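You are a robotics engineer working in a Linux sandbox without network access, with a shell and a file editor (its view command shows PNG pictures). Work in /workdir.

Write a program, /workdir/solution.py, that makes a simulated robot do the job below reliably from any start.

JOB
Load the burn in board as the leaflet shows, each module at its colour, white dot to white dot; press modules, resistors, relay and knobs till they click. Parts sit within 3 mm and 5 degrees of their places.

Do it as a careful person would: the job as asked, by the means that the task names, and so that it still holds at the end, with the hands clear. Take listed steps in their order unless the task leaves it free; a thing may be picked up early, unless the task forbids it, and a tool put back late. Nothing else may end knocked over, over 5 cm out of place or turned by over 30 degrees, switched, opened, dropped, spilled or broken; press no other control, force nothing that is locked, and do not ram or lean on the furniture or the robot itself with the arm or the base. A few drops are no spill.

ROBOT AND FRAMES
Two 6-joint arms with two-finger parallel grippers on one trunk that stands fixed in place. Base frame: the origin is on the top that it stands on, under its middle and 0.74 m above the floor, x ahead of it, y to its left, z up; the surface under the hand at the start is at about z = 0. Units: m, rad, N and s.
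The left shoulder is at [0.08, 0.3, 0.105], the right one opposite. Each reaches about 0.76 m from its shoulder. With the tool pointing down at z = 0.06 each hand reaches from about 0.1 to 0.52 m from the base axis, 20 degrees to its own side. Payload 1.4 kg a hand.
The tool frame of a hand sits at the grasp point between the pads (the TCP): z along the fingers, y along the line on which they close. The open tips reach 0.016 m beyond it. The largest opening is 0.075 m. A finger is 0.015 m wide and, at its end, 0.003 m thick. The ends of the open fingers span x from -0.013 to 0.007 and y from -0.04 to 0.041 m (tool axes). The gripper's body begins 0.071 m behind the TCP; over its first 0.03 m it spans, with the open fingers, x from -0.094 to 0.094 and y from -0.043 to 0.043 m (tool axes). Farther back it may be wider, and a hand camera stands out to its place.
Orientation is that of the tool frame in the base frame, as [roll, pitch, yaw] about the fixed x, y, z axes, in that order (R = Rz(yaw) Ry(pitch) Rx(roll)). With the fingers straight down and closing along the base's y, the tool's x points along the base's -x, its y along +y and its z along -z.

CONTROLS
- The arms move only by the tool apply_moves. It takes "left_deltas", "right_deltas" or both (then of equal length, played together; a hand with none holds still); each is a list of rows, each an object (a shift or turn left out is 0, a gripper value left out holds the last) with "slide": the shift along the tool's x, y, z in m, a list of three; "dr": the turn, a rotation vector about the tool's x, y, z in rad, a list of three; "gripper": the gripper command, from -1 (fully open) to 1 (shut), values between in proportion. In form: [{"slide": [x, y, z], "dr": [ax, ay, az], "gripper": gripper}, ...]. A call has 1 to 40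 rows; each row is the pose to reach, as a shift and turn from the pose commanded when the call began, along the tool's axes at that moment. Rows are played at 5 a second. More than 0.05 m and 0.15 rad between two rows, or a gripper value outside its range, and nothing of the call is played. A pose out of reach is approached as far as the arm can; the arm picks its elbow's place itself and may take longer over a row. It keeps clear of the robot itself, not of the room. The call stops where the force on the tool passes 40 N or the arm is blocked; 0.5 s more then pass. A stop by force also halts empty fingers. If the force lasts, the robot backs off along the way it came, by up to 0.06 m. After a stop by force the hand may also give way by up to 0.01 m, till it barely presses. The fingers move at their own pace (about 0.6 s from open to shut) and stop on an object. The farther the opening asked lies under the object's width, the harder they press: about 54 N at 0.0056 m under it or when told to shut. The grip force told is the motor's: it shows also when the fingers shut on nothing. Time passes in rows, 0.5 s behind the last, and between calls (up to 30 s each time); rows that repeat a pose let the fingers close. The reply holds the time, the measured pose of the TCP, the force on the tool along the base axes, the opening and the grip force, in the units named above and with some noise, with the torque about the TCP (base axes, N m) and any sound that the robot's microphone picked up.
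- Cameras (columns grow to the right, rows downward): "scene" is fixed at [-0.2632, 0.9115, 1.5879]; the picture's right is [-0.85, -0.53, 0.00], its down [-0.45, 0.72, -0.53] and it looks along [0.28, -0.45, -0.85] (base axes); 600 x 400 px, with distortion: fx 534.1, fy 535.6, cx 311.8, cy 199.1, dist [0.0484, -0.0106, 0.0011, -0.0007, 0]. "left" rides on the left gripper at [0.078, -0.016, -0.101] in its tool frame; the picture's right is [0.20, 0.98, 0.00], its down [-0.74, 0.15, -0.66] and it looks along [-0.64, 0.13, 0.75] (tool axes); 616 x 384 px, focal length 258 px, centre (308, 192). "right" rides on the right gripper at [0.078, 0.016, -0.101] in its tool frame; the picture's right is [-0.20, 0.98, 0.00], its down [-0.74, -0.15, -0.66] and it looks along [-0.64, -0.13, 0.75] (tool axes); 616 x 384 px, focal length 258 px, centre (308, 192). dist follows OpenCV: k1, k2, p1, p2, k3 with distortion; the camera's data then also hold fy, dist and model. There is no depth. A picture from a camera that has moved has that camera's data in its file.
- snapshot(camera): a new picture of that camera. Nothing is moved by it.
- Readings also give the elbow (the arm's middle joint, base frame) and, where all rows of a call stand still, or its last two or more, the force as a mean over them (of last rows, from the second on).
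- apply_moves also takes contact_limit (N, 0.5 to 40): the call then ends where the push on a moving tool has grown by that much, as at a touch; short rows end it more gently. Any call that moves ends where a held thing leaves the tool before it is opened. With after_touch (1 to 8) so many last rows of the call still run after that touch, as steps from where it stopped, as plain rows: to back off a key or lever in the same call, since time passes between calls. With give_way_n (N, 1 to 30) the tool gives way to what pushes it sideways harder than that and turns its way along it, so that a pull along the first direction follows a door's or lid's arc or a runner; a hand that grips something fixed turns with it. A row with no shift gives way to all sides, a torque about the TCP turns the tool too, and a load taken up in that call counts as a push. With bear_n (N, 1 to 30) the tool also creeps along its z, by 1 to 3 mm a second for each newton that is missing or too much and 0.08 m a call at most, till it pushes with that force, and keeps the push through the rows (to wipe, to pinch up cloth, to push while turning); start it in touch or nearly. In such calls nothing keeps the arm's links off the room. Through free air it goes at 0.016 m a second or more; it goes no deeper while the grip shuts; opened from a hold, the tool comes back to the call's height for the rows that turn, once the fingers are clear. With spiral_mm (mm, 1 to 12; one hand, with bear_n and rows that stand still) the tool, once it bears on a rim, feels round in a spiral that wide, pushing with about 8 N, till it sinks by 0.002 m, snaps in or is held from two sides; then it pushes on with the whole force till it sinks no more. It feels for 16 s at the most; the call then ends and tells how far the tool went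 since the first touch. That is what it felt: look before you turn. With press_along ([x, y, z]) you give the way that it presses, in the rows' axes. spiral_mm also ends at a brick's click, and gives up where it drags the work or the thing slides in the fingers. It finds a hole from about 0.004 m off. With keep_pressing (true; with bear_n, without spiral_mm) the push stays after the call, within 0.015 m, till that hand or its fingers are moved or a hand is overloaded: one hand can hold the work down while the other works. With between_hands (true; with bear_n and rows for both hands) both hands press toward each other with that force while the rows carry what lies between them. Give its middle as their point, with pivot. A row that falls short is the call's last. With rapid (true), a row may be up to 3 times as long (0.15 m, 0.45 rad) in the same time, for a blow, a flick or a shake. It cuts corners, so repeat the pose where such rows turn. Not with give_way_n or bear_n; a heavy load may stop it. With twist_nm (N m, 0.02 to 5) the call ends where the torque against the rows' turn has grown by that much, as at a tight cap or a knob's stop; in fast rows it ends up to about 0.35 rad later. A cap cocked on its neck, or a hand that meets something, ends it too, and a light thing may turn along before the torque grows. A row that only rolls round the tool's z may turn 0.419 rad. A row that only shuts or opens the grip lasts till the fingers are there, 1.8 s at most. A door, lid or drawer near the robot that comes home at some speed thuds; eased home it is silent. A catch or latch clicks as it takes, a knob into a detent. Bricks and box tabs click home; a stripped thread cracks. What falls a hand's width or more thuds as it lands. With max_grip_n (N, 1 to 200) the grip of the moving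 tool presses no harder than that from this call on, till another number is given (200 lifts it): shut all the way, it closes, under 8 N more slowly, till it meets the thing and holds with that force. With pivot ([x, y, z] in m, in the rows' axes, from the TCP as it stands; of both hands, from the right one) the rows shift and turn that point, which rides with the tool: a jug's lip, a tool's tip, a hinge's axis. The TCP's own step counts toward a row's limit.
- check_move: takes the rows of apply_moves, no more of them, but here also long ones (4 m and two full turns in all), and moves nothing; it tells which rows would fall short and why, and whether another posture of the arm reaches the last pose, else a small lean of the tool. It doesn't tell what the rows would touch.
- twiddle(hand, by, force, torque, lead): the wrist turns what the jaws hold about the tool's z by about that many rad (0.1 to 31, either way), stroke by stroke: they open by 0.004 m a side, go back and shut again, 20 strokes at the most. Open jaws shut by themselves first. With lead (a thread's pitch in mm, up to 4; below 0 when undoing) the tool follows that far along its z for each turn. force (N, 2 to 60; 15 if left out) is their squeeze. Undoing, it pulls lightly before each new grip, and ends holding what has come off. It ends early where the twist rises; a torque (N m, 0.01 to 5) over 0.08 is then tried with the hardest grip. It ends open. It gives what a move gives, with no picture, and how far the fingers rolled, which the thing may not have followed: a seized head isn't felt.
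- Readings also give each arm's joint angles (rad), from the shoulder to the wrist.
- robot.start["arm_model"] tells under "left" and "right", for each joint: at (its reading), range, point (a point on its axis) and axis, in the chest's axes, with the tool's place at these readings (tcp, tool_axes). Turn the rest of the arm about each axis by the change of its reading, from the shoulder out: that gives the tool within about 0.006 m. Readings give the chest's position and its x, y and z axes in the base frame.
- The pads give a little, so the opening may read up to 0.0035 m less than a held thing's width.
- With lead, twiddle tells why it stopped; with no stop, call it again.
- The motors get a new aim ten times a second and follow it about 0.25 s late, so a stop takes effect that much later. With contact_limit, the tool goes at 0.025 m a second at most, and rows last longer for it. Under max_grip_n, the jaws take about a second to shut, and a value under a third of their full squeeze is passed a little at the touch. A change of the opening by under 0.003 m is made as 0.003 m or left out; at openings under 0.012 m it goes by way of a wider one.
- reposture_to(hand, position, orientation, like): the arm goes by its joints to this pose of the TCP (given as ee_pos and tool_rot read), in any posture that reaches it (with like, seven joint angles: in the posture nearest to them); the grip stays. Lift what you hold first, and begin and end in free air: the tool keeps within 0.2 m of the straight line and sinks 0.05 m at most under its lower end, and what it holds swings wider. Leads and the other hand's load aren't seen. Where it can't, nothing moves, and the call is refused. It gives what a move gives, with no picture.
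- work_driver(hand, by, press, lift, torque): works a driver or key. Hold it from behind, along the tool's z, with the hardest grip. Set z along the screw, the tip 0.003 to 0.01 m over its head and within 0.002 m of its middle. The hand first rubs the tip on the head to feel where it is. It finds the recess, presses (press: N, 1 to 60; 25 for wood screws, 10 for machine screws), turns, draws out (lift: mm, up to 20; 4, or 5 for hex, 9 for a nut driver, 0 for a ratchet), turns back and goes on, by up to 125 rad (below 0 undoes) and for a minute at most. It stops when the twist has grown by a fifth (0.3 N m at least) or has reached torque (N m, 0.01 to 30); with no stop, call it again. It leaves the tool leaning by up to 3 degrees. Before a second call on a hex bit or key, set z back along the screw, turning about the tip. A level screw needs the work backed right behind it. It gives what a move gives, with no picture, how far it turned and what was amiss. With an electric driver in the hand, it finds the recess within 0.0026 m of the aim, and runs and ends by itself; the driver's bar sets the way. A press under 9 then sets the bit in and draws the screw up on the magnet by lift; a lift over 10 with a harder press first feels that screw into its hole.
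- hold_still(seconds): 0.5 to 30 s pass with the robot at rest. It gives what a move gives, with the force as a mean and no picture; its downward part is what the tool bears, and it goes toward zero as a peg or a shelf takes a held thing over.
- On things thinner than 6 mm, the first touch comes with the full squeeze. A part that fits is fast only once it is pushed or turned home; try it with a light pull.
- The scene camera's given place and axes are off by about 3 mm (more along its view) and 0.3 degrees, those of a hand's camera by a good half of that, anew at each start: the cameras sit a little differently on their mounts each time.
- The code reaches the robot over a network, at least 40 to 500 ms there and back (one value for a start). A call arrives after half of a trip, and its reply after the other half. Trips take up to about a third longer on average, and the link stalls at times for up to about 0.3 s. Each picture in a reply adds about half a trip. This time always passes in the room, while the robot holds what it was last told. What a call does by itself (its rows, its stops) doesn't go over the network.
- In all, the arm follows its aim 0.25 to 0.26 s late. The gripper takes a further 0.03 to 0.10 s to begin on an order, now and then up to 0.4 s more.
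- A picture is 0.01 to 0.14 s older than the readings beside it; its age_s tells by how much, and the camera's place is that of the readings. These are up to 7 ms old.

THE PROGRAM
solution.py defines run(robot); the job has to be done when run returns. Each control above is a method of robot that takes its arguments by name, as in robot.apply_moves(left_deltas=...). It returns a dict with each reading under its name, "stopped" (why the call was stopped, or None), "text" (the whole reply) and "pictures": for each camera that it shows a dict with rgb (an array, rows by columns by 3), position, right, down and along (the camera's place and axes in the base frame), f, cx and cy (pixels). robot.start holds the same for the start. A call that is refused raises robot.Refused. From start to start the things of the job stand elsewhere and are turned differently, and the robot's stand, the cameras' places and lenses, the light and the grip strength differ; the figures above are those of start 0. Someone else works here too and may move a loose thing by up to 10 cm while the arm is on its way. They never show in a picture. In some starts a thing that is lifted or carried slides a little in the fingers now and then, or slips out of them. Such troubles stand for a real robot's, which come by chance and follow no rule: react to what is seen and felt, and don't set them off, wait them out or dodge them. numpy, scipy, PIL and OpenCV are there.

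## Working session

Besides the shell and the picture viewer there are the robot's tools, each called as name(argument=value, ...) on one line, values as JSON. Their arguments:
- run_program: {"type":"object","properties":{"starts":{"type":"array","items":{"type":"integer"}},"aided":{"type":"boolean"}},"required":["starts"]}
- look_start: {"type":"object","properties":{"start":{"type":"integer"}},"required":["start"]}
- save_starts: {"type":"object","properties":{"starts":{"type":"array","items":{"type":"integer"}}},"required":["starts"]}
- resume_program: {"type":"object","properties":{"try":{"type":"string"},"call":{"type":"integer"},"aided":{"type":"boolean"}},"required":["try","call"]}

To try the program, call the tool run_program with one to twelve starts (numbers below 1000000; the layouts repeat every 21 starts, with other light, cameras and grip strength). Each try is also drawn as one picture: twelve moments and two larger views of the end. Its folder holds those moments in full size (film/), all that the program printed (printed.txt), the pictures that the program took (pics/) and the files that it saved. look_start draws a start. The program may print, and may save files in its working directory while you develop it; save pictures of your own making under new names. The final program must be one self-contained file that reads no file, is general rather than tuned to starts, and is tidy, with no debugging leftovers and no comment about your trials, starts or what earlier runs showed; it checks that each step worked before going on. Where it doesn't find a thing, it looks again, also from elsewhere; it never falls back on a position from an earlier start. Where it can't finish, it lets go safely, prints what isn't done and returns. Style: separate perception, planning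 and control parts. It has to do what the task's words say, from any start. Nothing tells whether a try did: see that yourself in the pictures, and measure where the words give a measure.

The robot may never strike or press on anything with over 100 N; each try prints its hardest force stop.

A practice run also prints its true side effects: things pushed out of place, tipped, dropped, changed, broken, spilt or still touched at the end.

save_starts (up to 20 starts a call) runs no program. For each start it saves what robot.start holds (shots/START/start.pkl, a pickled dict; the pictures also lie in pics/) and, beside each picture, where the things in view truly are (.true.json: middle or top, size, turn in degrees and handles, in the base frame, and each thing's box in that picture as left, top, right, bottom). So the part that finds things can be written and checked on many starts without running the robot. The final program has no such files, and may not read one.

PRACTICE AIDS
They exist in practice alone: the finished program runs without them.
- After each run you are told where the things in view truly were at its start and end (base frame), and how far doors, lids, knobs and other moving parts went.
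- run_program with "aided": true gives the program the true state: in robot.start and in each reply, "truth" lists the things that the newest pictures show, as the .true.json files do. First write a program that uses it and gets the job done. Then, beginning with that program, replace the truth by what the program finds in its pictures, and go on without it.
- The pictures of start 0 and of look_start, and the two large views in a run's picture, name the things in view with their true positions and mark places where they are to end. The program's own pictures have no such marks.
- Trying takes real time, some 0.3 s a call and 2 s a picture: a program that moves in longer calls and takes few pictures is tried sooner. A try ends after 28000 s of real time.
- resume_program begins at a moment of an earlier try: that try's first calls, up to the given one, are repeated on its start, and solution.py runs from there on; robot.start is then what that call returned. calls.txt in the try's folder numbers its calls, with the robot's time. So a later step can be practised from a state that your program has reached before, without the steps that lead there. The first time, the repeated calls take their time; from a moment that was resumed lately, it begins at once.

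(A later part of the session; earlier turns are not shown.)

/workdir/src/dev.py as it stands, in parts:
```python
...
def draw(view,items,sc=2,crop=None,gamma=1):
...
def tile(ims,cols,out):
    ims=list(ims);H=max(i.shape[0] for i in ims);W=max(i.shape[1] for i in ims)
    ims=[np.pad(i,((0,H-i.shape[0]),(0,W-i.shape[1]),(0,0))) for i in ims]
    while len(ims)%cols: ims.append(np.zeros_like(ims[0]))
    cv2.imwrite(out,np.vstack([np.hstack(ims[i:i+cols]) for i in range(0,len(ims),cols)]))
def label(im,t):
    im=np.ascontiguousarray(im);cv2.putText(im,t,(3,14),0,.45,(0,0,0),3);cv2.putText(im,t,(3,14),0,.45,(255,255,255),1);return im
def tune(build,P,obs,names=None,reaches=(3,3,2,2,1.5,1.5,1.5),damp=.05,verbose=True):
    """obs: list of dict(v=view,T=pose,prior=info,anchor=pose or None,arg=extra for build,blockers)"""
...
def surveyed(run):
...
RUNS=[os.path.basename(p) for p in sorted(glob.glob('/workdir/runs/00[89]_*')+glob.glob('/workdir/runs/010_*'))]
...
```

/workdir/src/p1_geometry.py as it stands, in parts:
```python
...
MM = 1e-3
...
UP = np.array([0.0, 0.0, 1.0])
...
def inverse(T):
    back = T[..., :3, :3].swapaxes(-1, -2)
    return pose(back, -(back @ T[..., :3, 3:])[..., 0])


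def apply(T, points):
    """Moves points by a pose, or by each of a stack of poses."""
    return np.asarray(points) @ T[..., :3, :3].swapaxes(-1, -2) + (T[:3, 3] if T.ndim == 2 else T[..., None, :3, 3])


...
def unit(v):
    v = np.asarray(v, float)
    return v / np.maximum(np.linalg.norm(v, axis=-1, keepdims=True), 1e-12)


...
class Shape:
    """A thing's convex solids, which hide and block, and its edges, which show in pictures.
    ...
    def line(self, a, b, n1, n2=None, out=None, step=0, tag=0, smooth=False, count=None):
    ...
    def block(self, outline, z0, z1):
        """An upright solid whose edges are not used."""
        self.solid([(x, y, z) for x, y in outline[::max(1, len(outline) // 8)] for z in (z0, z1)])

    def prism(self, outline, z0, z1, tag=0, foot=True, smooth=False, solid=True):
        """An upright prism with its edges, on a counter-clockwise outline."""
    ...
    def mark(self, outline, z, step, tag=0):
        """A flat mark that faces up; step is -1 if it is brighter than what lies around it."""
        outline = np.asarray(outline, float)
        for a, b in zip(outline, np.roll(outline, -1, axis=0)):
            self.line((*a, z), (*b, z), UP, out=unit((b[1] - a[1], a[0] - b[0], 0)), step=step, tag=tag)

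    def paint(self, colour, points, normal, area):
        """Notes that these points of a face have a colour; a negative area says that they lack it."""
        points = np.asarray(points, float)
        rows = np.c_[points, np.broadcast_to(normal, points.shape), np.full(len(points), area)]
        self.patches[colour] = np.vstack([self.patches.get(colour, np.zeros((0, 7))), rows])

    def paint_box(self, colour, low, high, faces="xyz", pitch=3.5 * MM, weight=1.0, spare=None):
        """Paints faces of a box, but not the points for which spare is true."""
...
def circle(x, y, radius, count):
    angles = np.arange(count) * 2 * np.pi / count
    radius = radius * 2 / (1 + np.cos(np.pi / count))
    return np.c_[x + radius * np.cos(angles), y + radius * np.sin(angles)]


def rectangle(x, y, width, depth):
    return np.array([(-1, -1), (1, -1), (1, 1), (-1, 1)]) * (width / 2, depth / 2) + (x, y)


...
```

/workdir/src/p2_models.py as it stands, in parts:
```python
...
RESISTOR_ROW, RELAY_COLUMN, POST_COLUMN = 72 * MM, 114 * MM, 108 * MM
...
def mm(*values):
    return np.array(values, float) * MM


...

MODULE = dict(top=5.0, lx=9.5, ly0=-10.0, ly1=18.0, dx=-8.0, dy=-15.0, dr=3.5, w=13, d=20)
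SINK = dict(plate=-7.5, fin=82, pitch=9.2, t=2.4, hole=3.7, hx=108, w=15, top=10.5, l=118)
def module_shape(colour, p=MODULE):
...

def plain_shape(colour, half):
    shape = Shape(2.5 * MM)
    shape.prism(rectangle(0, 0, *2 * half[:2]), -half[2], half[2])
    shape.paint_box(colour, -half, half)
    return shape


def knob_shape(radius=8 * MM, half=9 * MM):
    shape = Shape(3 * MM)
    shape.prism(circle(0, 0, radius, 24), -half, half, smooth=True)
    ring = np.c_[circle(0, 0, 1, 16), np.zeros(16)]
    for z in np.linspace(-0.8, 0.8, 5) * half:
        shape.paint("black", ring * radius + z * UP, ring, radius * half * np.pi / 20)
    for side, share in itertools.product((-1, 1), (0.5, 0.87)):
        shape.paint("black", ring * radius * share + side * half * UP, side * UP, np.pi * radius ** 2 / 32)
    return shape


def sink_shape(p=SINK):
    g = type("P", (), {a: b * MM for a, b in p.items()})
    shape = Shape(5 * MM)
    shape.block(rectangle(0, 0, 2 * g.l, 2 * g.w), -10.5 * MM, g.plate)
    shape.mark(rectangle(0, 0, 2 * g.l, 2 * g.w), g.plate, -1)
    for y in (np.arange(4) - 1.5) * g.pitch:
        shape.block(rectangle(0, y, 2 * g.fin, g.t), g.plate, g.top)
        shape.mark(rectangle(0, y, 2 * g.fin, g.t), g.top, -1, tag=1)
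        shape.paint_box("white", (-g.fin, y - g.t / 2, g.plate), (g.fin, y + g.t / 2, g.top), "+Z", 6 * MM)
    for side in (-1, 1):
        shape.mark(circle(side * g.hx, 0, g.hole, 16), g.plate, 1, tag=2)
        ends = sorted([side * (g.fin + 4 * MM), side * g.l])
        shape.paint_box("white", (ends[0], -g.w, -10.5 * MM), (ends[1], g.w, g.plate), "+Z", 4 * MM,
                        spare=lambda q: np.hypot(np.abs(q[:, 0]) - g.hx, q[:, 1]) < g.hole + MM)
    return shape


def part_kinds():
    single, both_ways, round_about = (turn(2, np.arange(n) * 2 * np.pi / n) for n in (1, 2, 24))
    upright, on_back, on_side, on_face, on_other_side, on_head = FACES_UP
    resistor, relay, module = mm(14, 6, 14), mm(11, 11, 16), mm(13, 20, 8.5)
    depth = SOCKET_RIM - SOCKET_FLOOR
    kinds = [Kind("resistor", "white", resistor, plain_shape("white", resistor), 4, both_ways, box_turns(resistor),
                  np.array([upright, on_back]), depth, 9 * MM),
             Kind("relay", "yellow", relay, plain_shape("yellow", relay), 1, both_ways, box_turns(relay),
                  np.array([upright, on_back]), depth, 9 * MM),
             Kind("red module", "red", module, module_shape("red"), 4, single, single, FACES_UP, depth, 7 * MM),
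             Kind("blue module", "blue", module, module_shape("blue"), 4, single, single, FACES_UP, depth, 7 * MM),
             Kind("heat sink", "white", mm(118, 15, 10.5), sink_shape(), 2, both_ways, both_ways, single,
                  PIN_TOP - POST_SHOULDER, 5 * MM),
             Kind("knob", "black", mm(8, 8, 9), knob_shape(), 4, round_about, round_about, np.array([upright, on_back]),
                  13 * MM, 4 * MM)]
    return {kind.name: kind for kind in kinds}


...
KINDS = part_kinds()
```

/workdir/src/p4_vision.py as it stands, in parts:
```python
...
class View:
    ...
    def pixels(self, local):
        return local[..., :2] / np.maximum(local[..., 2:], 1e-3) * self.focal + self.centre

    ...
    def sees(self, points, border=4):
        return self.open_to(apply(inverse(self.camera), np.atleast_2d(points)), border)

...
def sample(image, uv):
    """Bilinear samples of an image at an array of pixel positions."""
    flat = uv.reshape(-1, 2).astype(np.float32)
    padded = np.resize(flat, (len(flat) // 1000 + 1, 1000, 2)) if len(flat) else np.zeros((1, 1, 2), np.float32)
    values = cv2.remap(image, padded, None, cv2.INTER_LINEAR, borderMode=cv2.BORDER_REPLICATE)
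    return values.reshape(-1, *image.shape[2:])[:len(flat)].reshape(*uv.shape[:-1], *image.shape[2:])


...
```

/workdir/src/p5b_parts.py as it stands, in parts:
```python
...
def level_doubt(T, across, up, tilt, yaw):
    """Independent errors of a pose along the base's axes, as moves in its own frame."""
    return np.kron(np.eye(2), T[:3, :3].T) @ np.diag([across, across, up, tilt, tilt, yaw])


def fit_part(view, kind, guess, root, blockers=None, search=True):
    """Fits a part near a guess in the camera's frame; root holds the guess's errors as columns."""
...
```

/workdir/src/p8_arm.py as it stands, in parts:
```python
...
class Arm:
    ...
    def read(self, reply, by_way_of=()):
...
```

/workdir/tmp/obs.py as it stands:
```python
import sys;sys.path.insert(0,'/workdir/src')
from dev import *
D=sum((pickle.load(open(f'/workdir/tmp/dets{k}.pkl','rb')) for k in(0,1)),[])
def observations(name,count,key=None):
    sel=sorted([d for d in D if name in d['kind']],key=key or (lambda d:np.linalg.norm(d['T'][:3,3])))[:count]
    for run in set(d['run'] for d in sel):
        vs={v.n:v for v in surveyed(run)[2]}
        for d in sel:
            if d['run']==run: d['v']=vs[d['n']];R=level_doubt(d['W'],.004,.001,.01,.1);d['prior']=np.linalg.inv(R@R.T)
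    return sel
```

View /workdir/tmp/a.png

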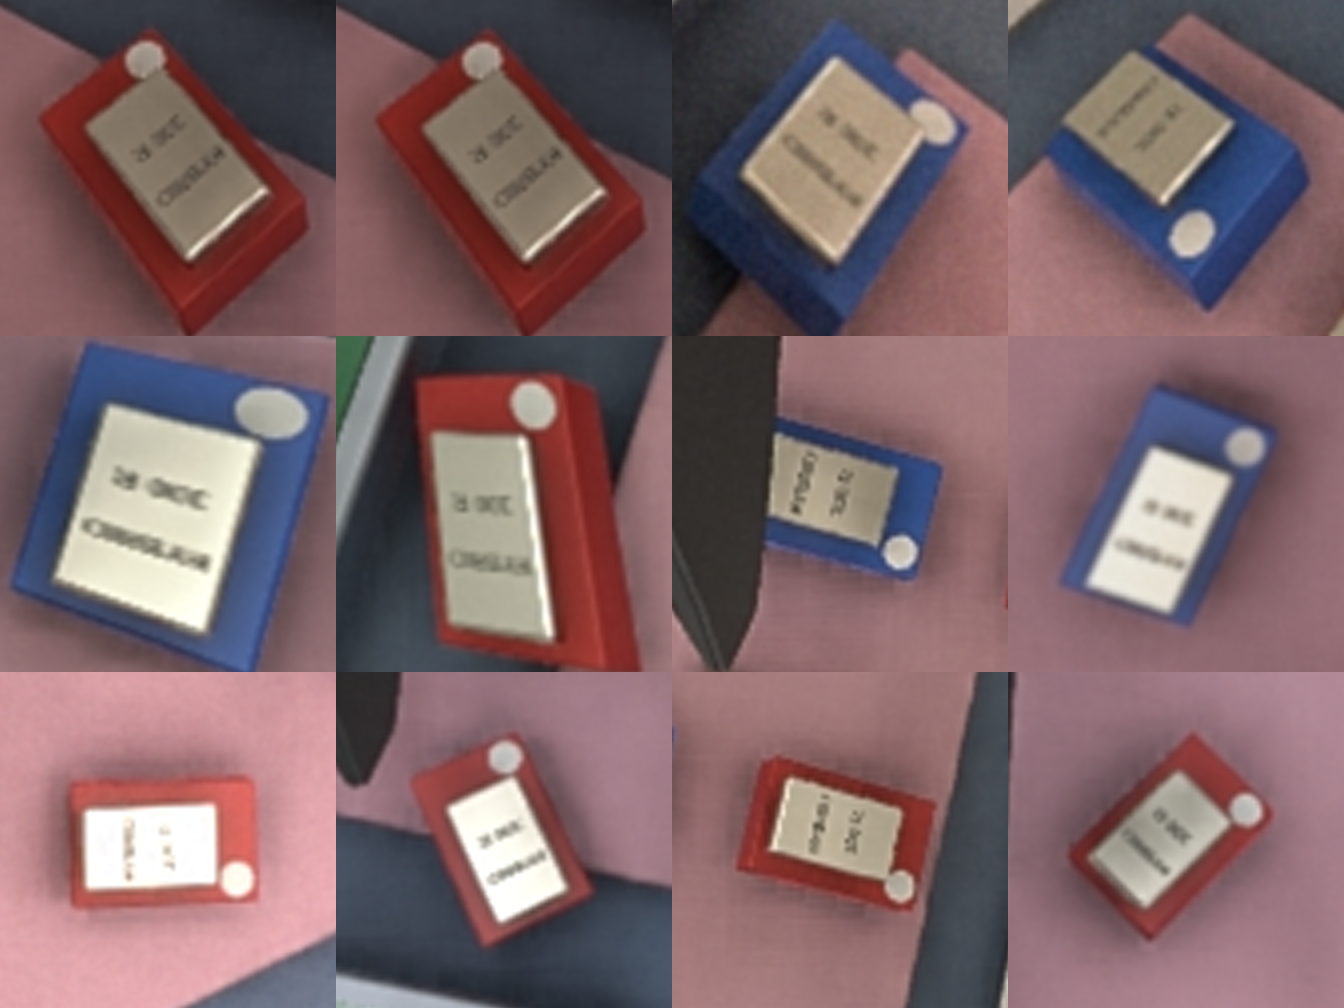

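```bash
cd /workdir; cat > tmp/a.py <<'EOF'
import sys;sys.path.insert(0,'/workdir/tmp')
from obs import *
O=observations('module',50)
def build(p):
    g = type("P", (), {a: b * MM for a, b in p.items()})
    s=Shape(3*MM);s.spacing=1e9
    def pr(o,z0,z1,tag,foot):
        s.block(o,z0,z1);f=np.roll(o,-1,0);N=unit([(b[1]-a[1],a[0]-b[0],0) for a,b in zip(o,f)])
        for k,(a,b) in enumerate(zip(o,f)):
            s.line((*a,z1),(*b,z1),N[k],UP,tag=tag,count=10)
            if foot:s.line((*a,z0),(*b,z0),N[k],-UP,tag=tag+1,count=10);s.line((*a,z0),(*a,z1),N[k],N[k-1],tag=tag+2,count=4)
    pr(rectangle(0,0,2*g.w,2*g.d),-8.5*MM,g.top,0,True)
    lid=rectangle(0,(g.ly0+g.ly1)/2,2*g.lx,g.ly1-g.ly0);s.block(lid,g.top,g.lz)
    for a,b in zip(lid,np.roll(lid,-1,0)): s.line((*a,g.lz),(*b,g.lz),UP,out=unit((b[1]-a[1],a[0]-b[0],0)),step=-1,tag=3,count=10)
    s.mark(circle(g.dx,g.dy,g.dr,12),g.dz,-1,tag=4)
    return s
P=dict(MODULE,lz=8.3,dz=5.2,ly0=-11.5,ly1=16.5)
P=tune(build,P,O,reaches=(4,4,3,3,3,2,2,2,1.5,1.5,1.5,1.5))
tile([draw(o['v'],[(build(P),o['T'])],3,(*o['v'].pixels(o['T'][:3,3]),42,42)) for o in O[2:12]],5,'tmp/a.png')
O=observations('sink',16)
def build2(p):
    g = type("P", (), {a: b * MM for a, b in p.items()})
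    s=Shape(1e9)
    def mk(o,z,step,tag,cs):
        for a,b,c in zip(o,np.roll(o,-1,0),cs): s.line((*a,z),(*b,z),UP,out=unit((b[1]-a[1],a[0]-b[0],0)),step=step,tag=tag,count=c)
    s.block(rectangle(0,0,2*g.l,2*g.w),-10.5*MM,g.plate)
    for k in(-1,1):
        for j in(-1,1): s.line((k*(g.fin+3*MM),j*g.w,g.plate),(k*g.l,j*g.w,g.plate),UP,out=(0,j,0),step=-1,count=10)
        s.line((k*g.l,-g.w,g.plate),(k*g.l,g.w,g.plate),UP,out=(k,0,0),step=-1,count=10,tag=3)
        s.mark(circle(k*g.hx,0,g.hole,16),g.plate,1,tag=2)
    for y in (np.arange(4)-1.5)*g.pitch:
        s.block(rectangle(0,y,2*g.fin,g.t),g.plate,g.top);mk(rectangle(0,y,2*g.fin,g.t),g.top,-1,1,(20,1,20,1))
    return s
P=tune(build2,SINK,O,names=['plate','fin','pitch','t','hole','hx','w','l'],reaches=(3,3,2,2,2,1.5,1.5,1.5))
tile([draw(o['v'],[(build2(P),o['T'])],2,(*o['v'].pixels(o['T'][:3,3]),160,100)) for o in O[:4]],2,'tmp/b.png')
O=observations('knob',24)
def build3(p):
    s=Shape(1e9);s.prism(circle(0,0,p['r']*MM,24),-9*MM,p['h']*MM,smooth=True);return s
P=tune(build3,dict(r=8,h=9),O)
for nm,h in(('resistor',(14,6,14)),('relay',(11,11,16))):
    O=observations(nm,24)
    def build4(p):
        s=Shape(2.51*MM);s.prism(rectangle(0,0,2*p['x']*MM,2*p['y']*MM),-p['z']*MM,p['z']*MM);
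        if len(s.edges)!=N: 
            s=Shape(2.51*MM);s.prism(rectangle(0,0,2*h[0]*MM,2*h[1]*MM),-h[2]*MM,h[2]*MM);s.edges[:,:3]*=np.array([p['x'],p['y'],p['z']])/h
        return s
    N=-1;P=tune(build4,dict(zip('xyz',h)),O)
cv2.imwrite('tmp/a.png',np.vstack([cv2.imread('tmp/a.png'),cv2.imread('tmp/b.png')[:,:1260]]))
EOF
python tmp/a.py
```

```text
quality [0.82 0.81 0.4  0.82 0.69 0.52 0.94 0.81 0.81 0.86 0.83 0.78 0.78 0.8  0.93 0.84 0.77 0.84 0.79 0.82 0.84 0.83 0.77 0.73 0.83 0.83 0.8  0.85 0.81 0.76 0.7  0.77 0.59 0.88 0.87 0.9  0.86 0.87 0.7
 0.73 0.77 0.86 0.81 0.79 0.85 0.84 0.81 0.75 0.92 0.89]
{'top': 2.15, 'lx': 8.27, 'ly0': -10.22, 'ly1': 17.38, 'dx': -8.08, 'dy': -15.43, 'dr': 3.57, 'w': 13.04, 'd': 20.07, 'lz': 6.77, 'dz': 3.0}
0 1944 med 0.03 medabs 0.25 strength 22; 1 476 med -0.06 medabs 0.15 strength 23; 2 339 med -0.30 medabs 0.40 strength 27; 3 1960 med 0.00 medabs 0.16 strength 79; 4 599 med -0.00 medabs 0.12 strength 71; 
quality [0.9  0.93 0.91 0.93 0.92 0.93 0.93 0.93 0.92 0.98 0.87 0.94 0.97 0.93 0.88 0.96]
{'plate': -5.82, 'fin': 79.4, 'pitch': 9.05, 't': 2.81, 'hole': 3.55, 'hx': 107.5, 'w': 14.93, 'top': 10.5, 'l': 117.56}
0 389 med -0.00 medabs 0.08 strength 90; 1 2154 med 0.00 medabs 0.14 strength 76; 2 336 med -0.04 medabs 0.16 strength 102; 3 197 med -0.01 medabs 0.06 strength 80; 
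quality [0.69 0.74 0.81 0.77 0.77 0.79 0.74 0.83 0.72 0.61 0.72 0.89 0.86 0.87 0.8  0.74 0.85 0.92 0.83 0.69 0.83 0.79 0.86 0.85]
{'r': 7.89, 'h': 7.63}
0 814 med -0.01 medabs 0.19 strength 23; 
quality [0.46 0.55 0.6  0.89 0.99 0.74 0.88 0.94 0.93 0.91 0.81 0.66 0.96 0.93 0.83 0.59 0.86 0.8  0.66 0.78 0.89 0.79 0.98 0.83]
{'x': 14.05, 'y': 5.58, 'z': 14.07}
0 1467 med -0.00 medabs 0.12 strength 72; 
quality [0.9  0.91 0.86 0.89 0.77 0.96 0.86 0.88 0.82 0.9  0.96 0.82 0.87 0.84 0.86 0.78 0.86 0.9  0.93 0.83]
{'x': 10.98, 'y': 10.66, 'z': 15.94}
0 1456 med 0.00 medabs 0.14 strength 40; 
```

View /workdir/tmp/a.png

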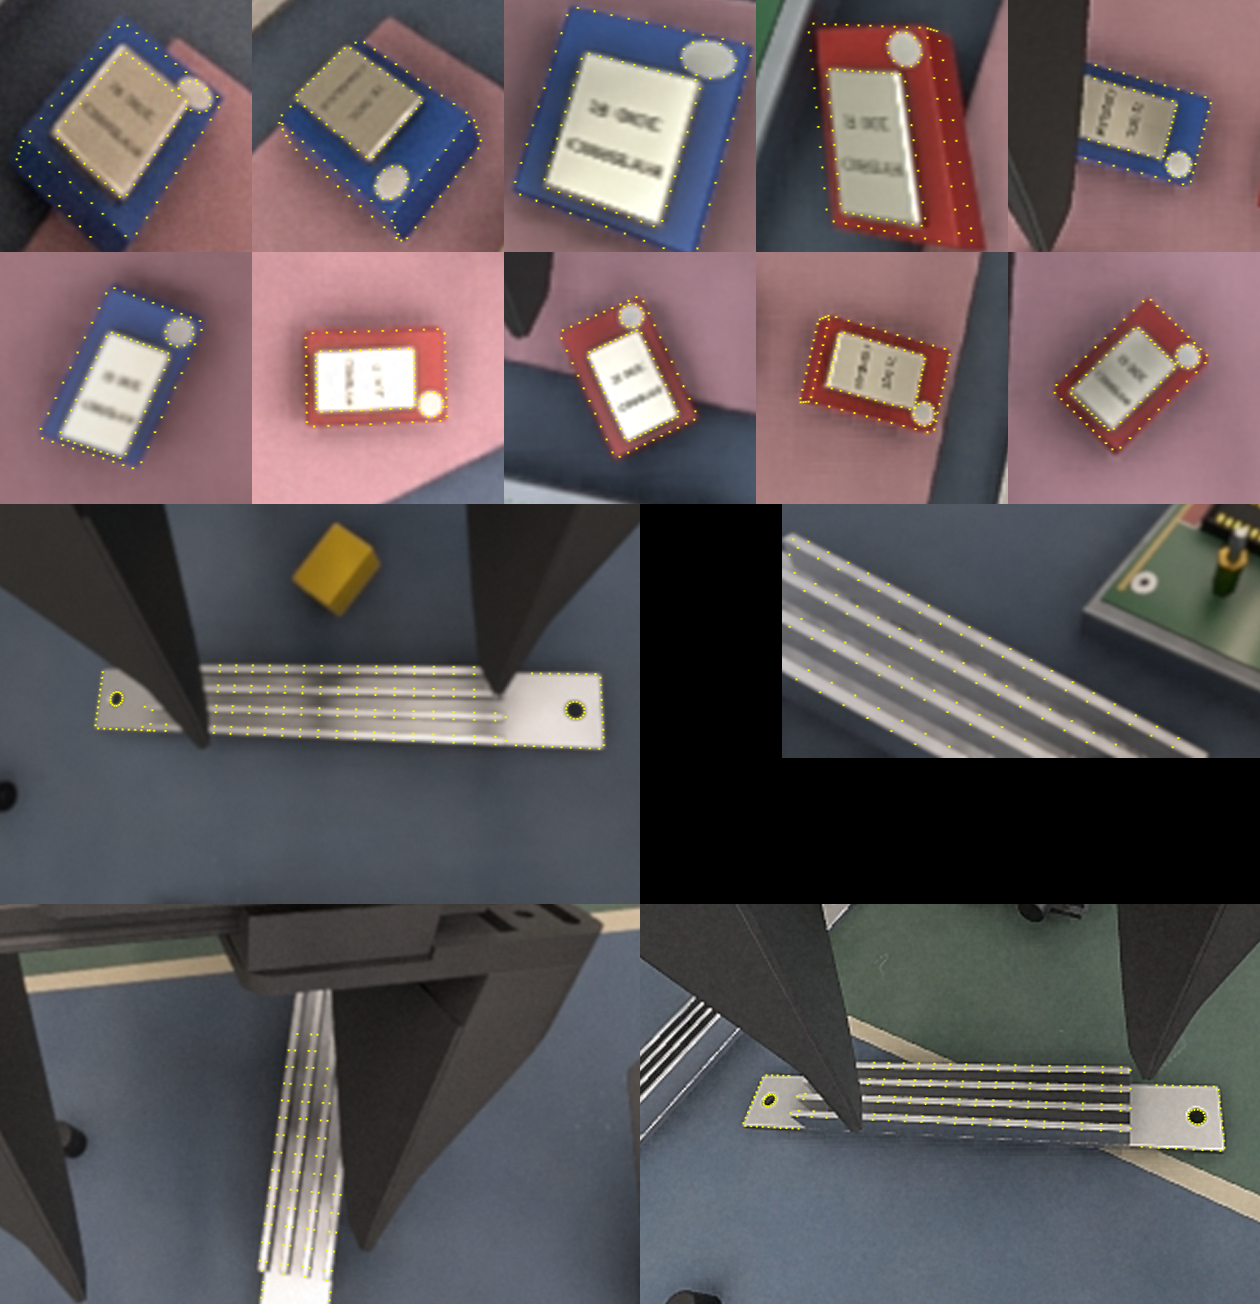

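```bash
cd /workdir; python - <<'EOF'
s=open('/workdir/src/p2_models.py').read()
a=s.index('MODULE = dict');b=s.index('def plain_shape')
s=s[:a]+'''def module_shape(colour):
    shape = Shape(2.5 * MM)
    body, lid, dot = rectangle(*mm(0, 0, 26, 40)), rectangle(*mm(0, 3.58, 16.5, 27.6)), mm(-8.08, -15.43)
    shape.block(body, *mm(-8.5, 3.5))
    shape.prism(body, *mm(-7.4, 3.4), solid=False)
    shape.block(lid, *mm(3.5, 8.3))
    shape.mark(lid, 8.05 * MM, -1)
    shape.mark(circle(*dot, 3.57 * MM, 12), 4.25 * MM, -1)

    def covered(points):
        under_lid = (np.abs(points[:, :2] - mm(0, 3.6)) < mm(9.5, 15)).all(1)
        return (points[:, 2] > 3.4 * MM) & (under_lid | (np.linalg.norm(points[:, :2] - dot, axis=1) < 4 * MM))

    shape.paint_box(colour, mm(-13, -20, -8.5), mm(13, 20, 3.5), spare=covered)
    shape.paint_box("white", mm(-8.3, -10.2, 3.5), mm(8.3, 17.4, 8.3), "+Z")
    shape.paint("white", np.c_[circle(*dot, 2 * MM, 4), [4.25 * MM] * 4], UP, 20 * MM ** 2)
    return shape


'''+s[b:]
a=s.index('def sink_shape');b=s.index('def part_kinds')
s=s[:a]+'''def sink_shape():
    shape = Shape(4 * MM)
    plate, top, fin, end, hole = mm(-5.7, 10.5, 79.7, 118, 3.56)
    shape.block(rectangle(0, 0, 2 * end, 30 * MM), -top, plate)
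    for y in mm(-13.6, -4.53, 4.53, 13.6):
        shape.block(rectangle(0, y, 2 * fin, 2.82 * MM), plate, top)
        shape.mark(rectangle(0, y, 2 * fin, 2.82 * MM), top, -1)
        shape.paint_box("white", (-fin, y - 1.4 * MM, plate), (fin, y + 1.4 * MM, top), "+Z", 6 * MM)
    for side in (-1, 1):
        shape.mark(circle(side * POST_COLUMN, 0, hole, 16), plate, 1)
        shape.line((side * end, -15 * MM, plate), (side * end, 15 * MM, plate), UP, out=(side, 0, 0), step=-1, count=12)
        for y in mm(-15, 15):
            shape.line((side * fin, y, plate), (side * end, y, plate), UP, out=(0, np.sign(y), 0), step=-1)
        low, high = sorted([side * (fin + 4 * MM), side * end])
        shape.paint_box("white", (low, -15 * MM, -top), (high, 15 * MM, plate), "+Z", 4 * MM,
                        spare=lambda points: np.hypot(np.abs(points[:, 0]) - POST_COLUMN, points[:, 1]) < hole + MM)
    return shape


'''+s[b:]
s=s.replace("    shape.prism(circle(0, 0, radius, 24), -half, half, smooth=True)\n","    shape.block(circle(0, 0, radius, 8), -half, half)\n    shape.prism(circle(0, 0, radius - 0.1 * MM, 24), 0.6 * MM - half, half - 0.6 * MM, smooth=True, solid=False)\n")
s=s.replace("13 * MM, 4 * MM)]","11 * MM, 4 * MM)]")
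open('/workdir/src/p2_models.py','w').write(s)
EOF
cat > tmp/a.py <<'EOF'
import sys;sys.path.insert(0,'/workdir/tmp')
from obs import *
O=observations('resistor',40);ims=[]
u=np.arange(-13.75,14,.5)*MM;x,z=np.meshgrid(u,-u)
for o in O:
    v=o['v'];R=level_doubt(o['W'],.003,.002,.1,.1);T=fit_part(v,KINDS['resistor'],o['T'],R).pose
    im=sample(v.rgb,v.pixels(apply(T,np.stack([x,0*x-.006,z],-1).reshape(-1,3)))).reshape(56,56,3).mean(2);im/=np.median(im)
    k=np.argmin([np.rot90(im,k)[14:24,8:48].mean() for k in range(4)]);ims.append(np.rot90(im,k))
M=np.median(ims,0);print(M[:,8:48].mean(1).round(2)[8:32],(-u[8:32]*1e3));print(M[16:22].mean(0).round(2))
out=[cv2.resize(np.dstack([np.clip(i*200,0,255).astype(np.uint8)]*3),None,fx=2,fy=2) for i in [M]+ims[::4]]
out2=[]
for run in RUNS[:12]:
    ds=[d for d in D if d['run']==run and d['kind']=='relay']
    if not ds: continue
    W=ds[0]['W'];vs=surveyed(run)[2]
    for s in(1,-1):
        n=W[:3,2]*s;c=W[:3,3]+n*.016
        m=[v.sees(c,15)[0]*(unit(v.camera[:3,3]-c)@n)/np.linalg.norm(v.camera[:3,3]-c) for v in vs];v=vs[np.argmax(m)]
        T=fit_part(v,KINDS['relay'],inverse(v.camera)@W,level_doubt(W,.003,.002,.01,.05)).pose
        im=sample(v.rgb,v.pixels(apply(T,np.stack([x*s,z*-1,0*x+.016*s],-1).reshape(-1,3)))).reshape(56,56,3)
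        out2.append(label(cv2.resize(np.clip(im[...,::-1]*1.8,0,255).astype(np.uint8),None,fx=2,fy=2),'%.2f'%(max(m)*.258)))
tile(out+out2,11,'tmp/a.png')
EOF
python tmp/a.py
```

```text
[1.   1.   1.   1.01 1.01 1.   0.98 0.93 0.87 0.84 0.82 0.81 0.82 0.83 0.87 0.93 0.97 1.   1.01 1.01 1.01 1.   1.   1.  ] [ 9.75  9.25  8.75  8.25  7.75  7.25  6.75  6.25  5.75  5.25  4.75  4.25  3.75  3.25  2.75  2.25  1.75  1.25  0.75  0.25 -0.25 -0.75 -1.25 -1.75]
[0.81 0.94 1.   1.01 1.01 0.99 0.95 0.89 0.84 0.82 0.82 0.82 0.82 0.82 0.81 0.79 0.79 0.78 0.77 0.76 0.77 0.79 0.81 0.87 0.94 0.98 0.99 0.96 0.91 0.85 0.8  0.76 0.79 0.85 0.89 0.91 0.88 0.84 0.83
 0.85 0.85 0.82 0.78 0.78 0.8  0.8  0.79 0.82 0.87 0.94 0.99 1.01 1.01 1.   0.94 0.8 ]
```

View /workdir/tmp/a.png

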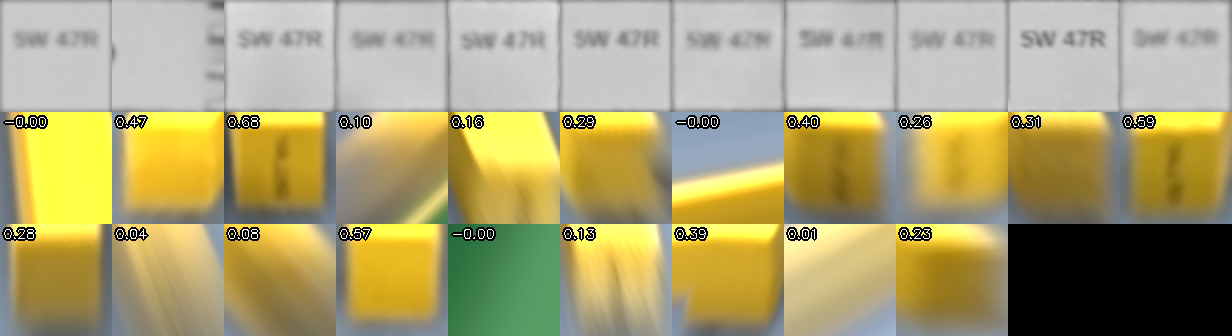

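```bash
cd /workdir; ls; ls src tmp | head -100; wc -l src/*.py
```

```text
mk.sh
pics
runs
shots
solution.py
src
start0
tmp
src:
dev.py
devwrap.py
exp1.py
exp2.py
exp3.py
exp4.py
exp5.py
explib.py
fake.py
p1_geometry.py
p2_models.py
p3_kinematics.py
p4_vision.py
p5_perceive.py
p5b_parts.py
p6_paths.py
p8_arm.py

tmp:
a.png
a.py
b.png
b0.pkl
b1.pkl
b2.pkl
b2a.pkl
b3.pkl
board0.py
board1.py
board2.py
board3.py
col.py
col2.py
col3.py
det.py
dets0.pkl
dets1.pkl
e3.py
ex.py
fb.py
fing.py
fr.py
kcal.py
kin0.py
kp.py
log.pkl
m.py
mont.py
mt.py
o_008_start0.png
o_008_start5.png
o_009_start22.png
o_009_start23.png
o_009_start24.png
o_009_start25.png
o_009_start27.png
o_009_start28.png
o_009_start29.png
o_009_start30.png
o_009_start31.png
o_010_start28.png
o_010_start32.png
o_010_start33.png
o_010_start34.png
o_010_start35.png
o_010_start37.png
o_010_start38.png
o_010_start39.png
o_010_start40.png
obs.py
p4.pkl
reach.py
s0.png
scenes0.png
scenes18.png
scenes9.png
st.py
sv_008_start0.pkl
sv_008_start5.pkl
sv_009_start22.pkl
sv_009_start23.pkl
sv_009_start24.pkl
sv_009_start25.pkl
sv_009_start27.pkl
sv_009_start28.pkl
sv_009_start29.pkl
sv_009_start30.pkl
sv_009_start31.pkl
sv_010_start28.pkl
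sv_010_start32.pkl
sv_010_start33.pkl
sv_010_start34.pkl
sv_010_start35.pkl
sv_010_start37.pkl
sv_010_start38.pkl
sv_010_start39.pkl
sv_010_start40.pkl
z.py
  105 src/dev.py
   45 src/devwrap.py
   35 src/exp1.py
   34 src/exp2.py
   27 src/exp3.py
   16 src/exp4.py
   64 src/exp5.py
   80 src/explib.py
   22 src/fake.py
  212 src/p1_geometry.py
  237 src/p2_models.py
  153 src/p3_kinematics.py
  237 src/p4_vision.py
  116 src/p5_perceive.py
  179 src/p5b_parts.py
  172 src/p6_paths.py
  139 src/p8_arm.py
 1873 total
```

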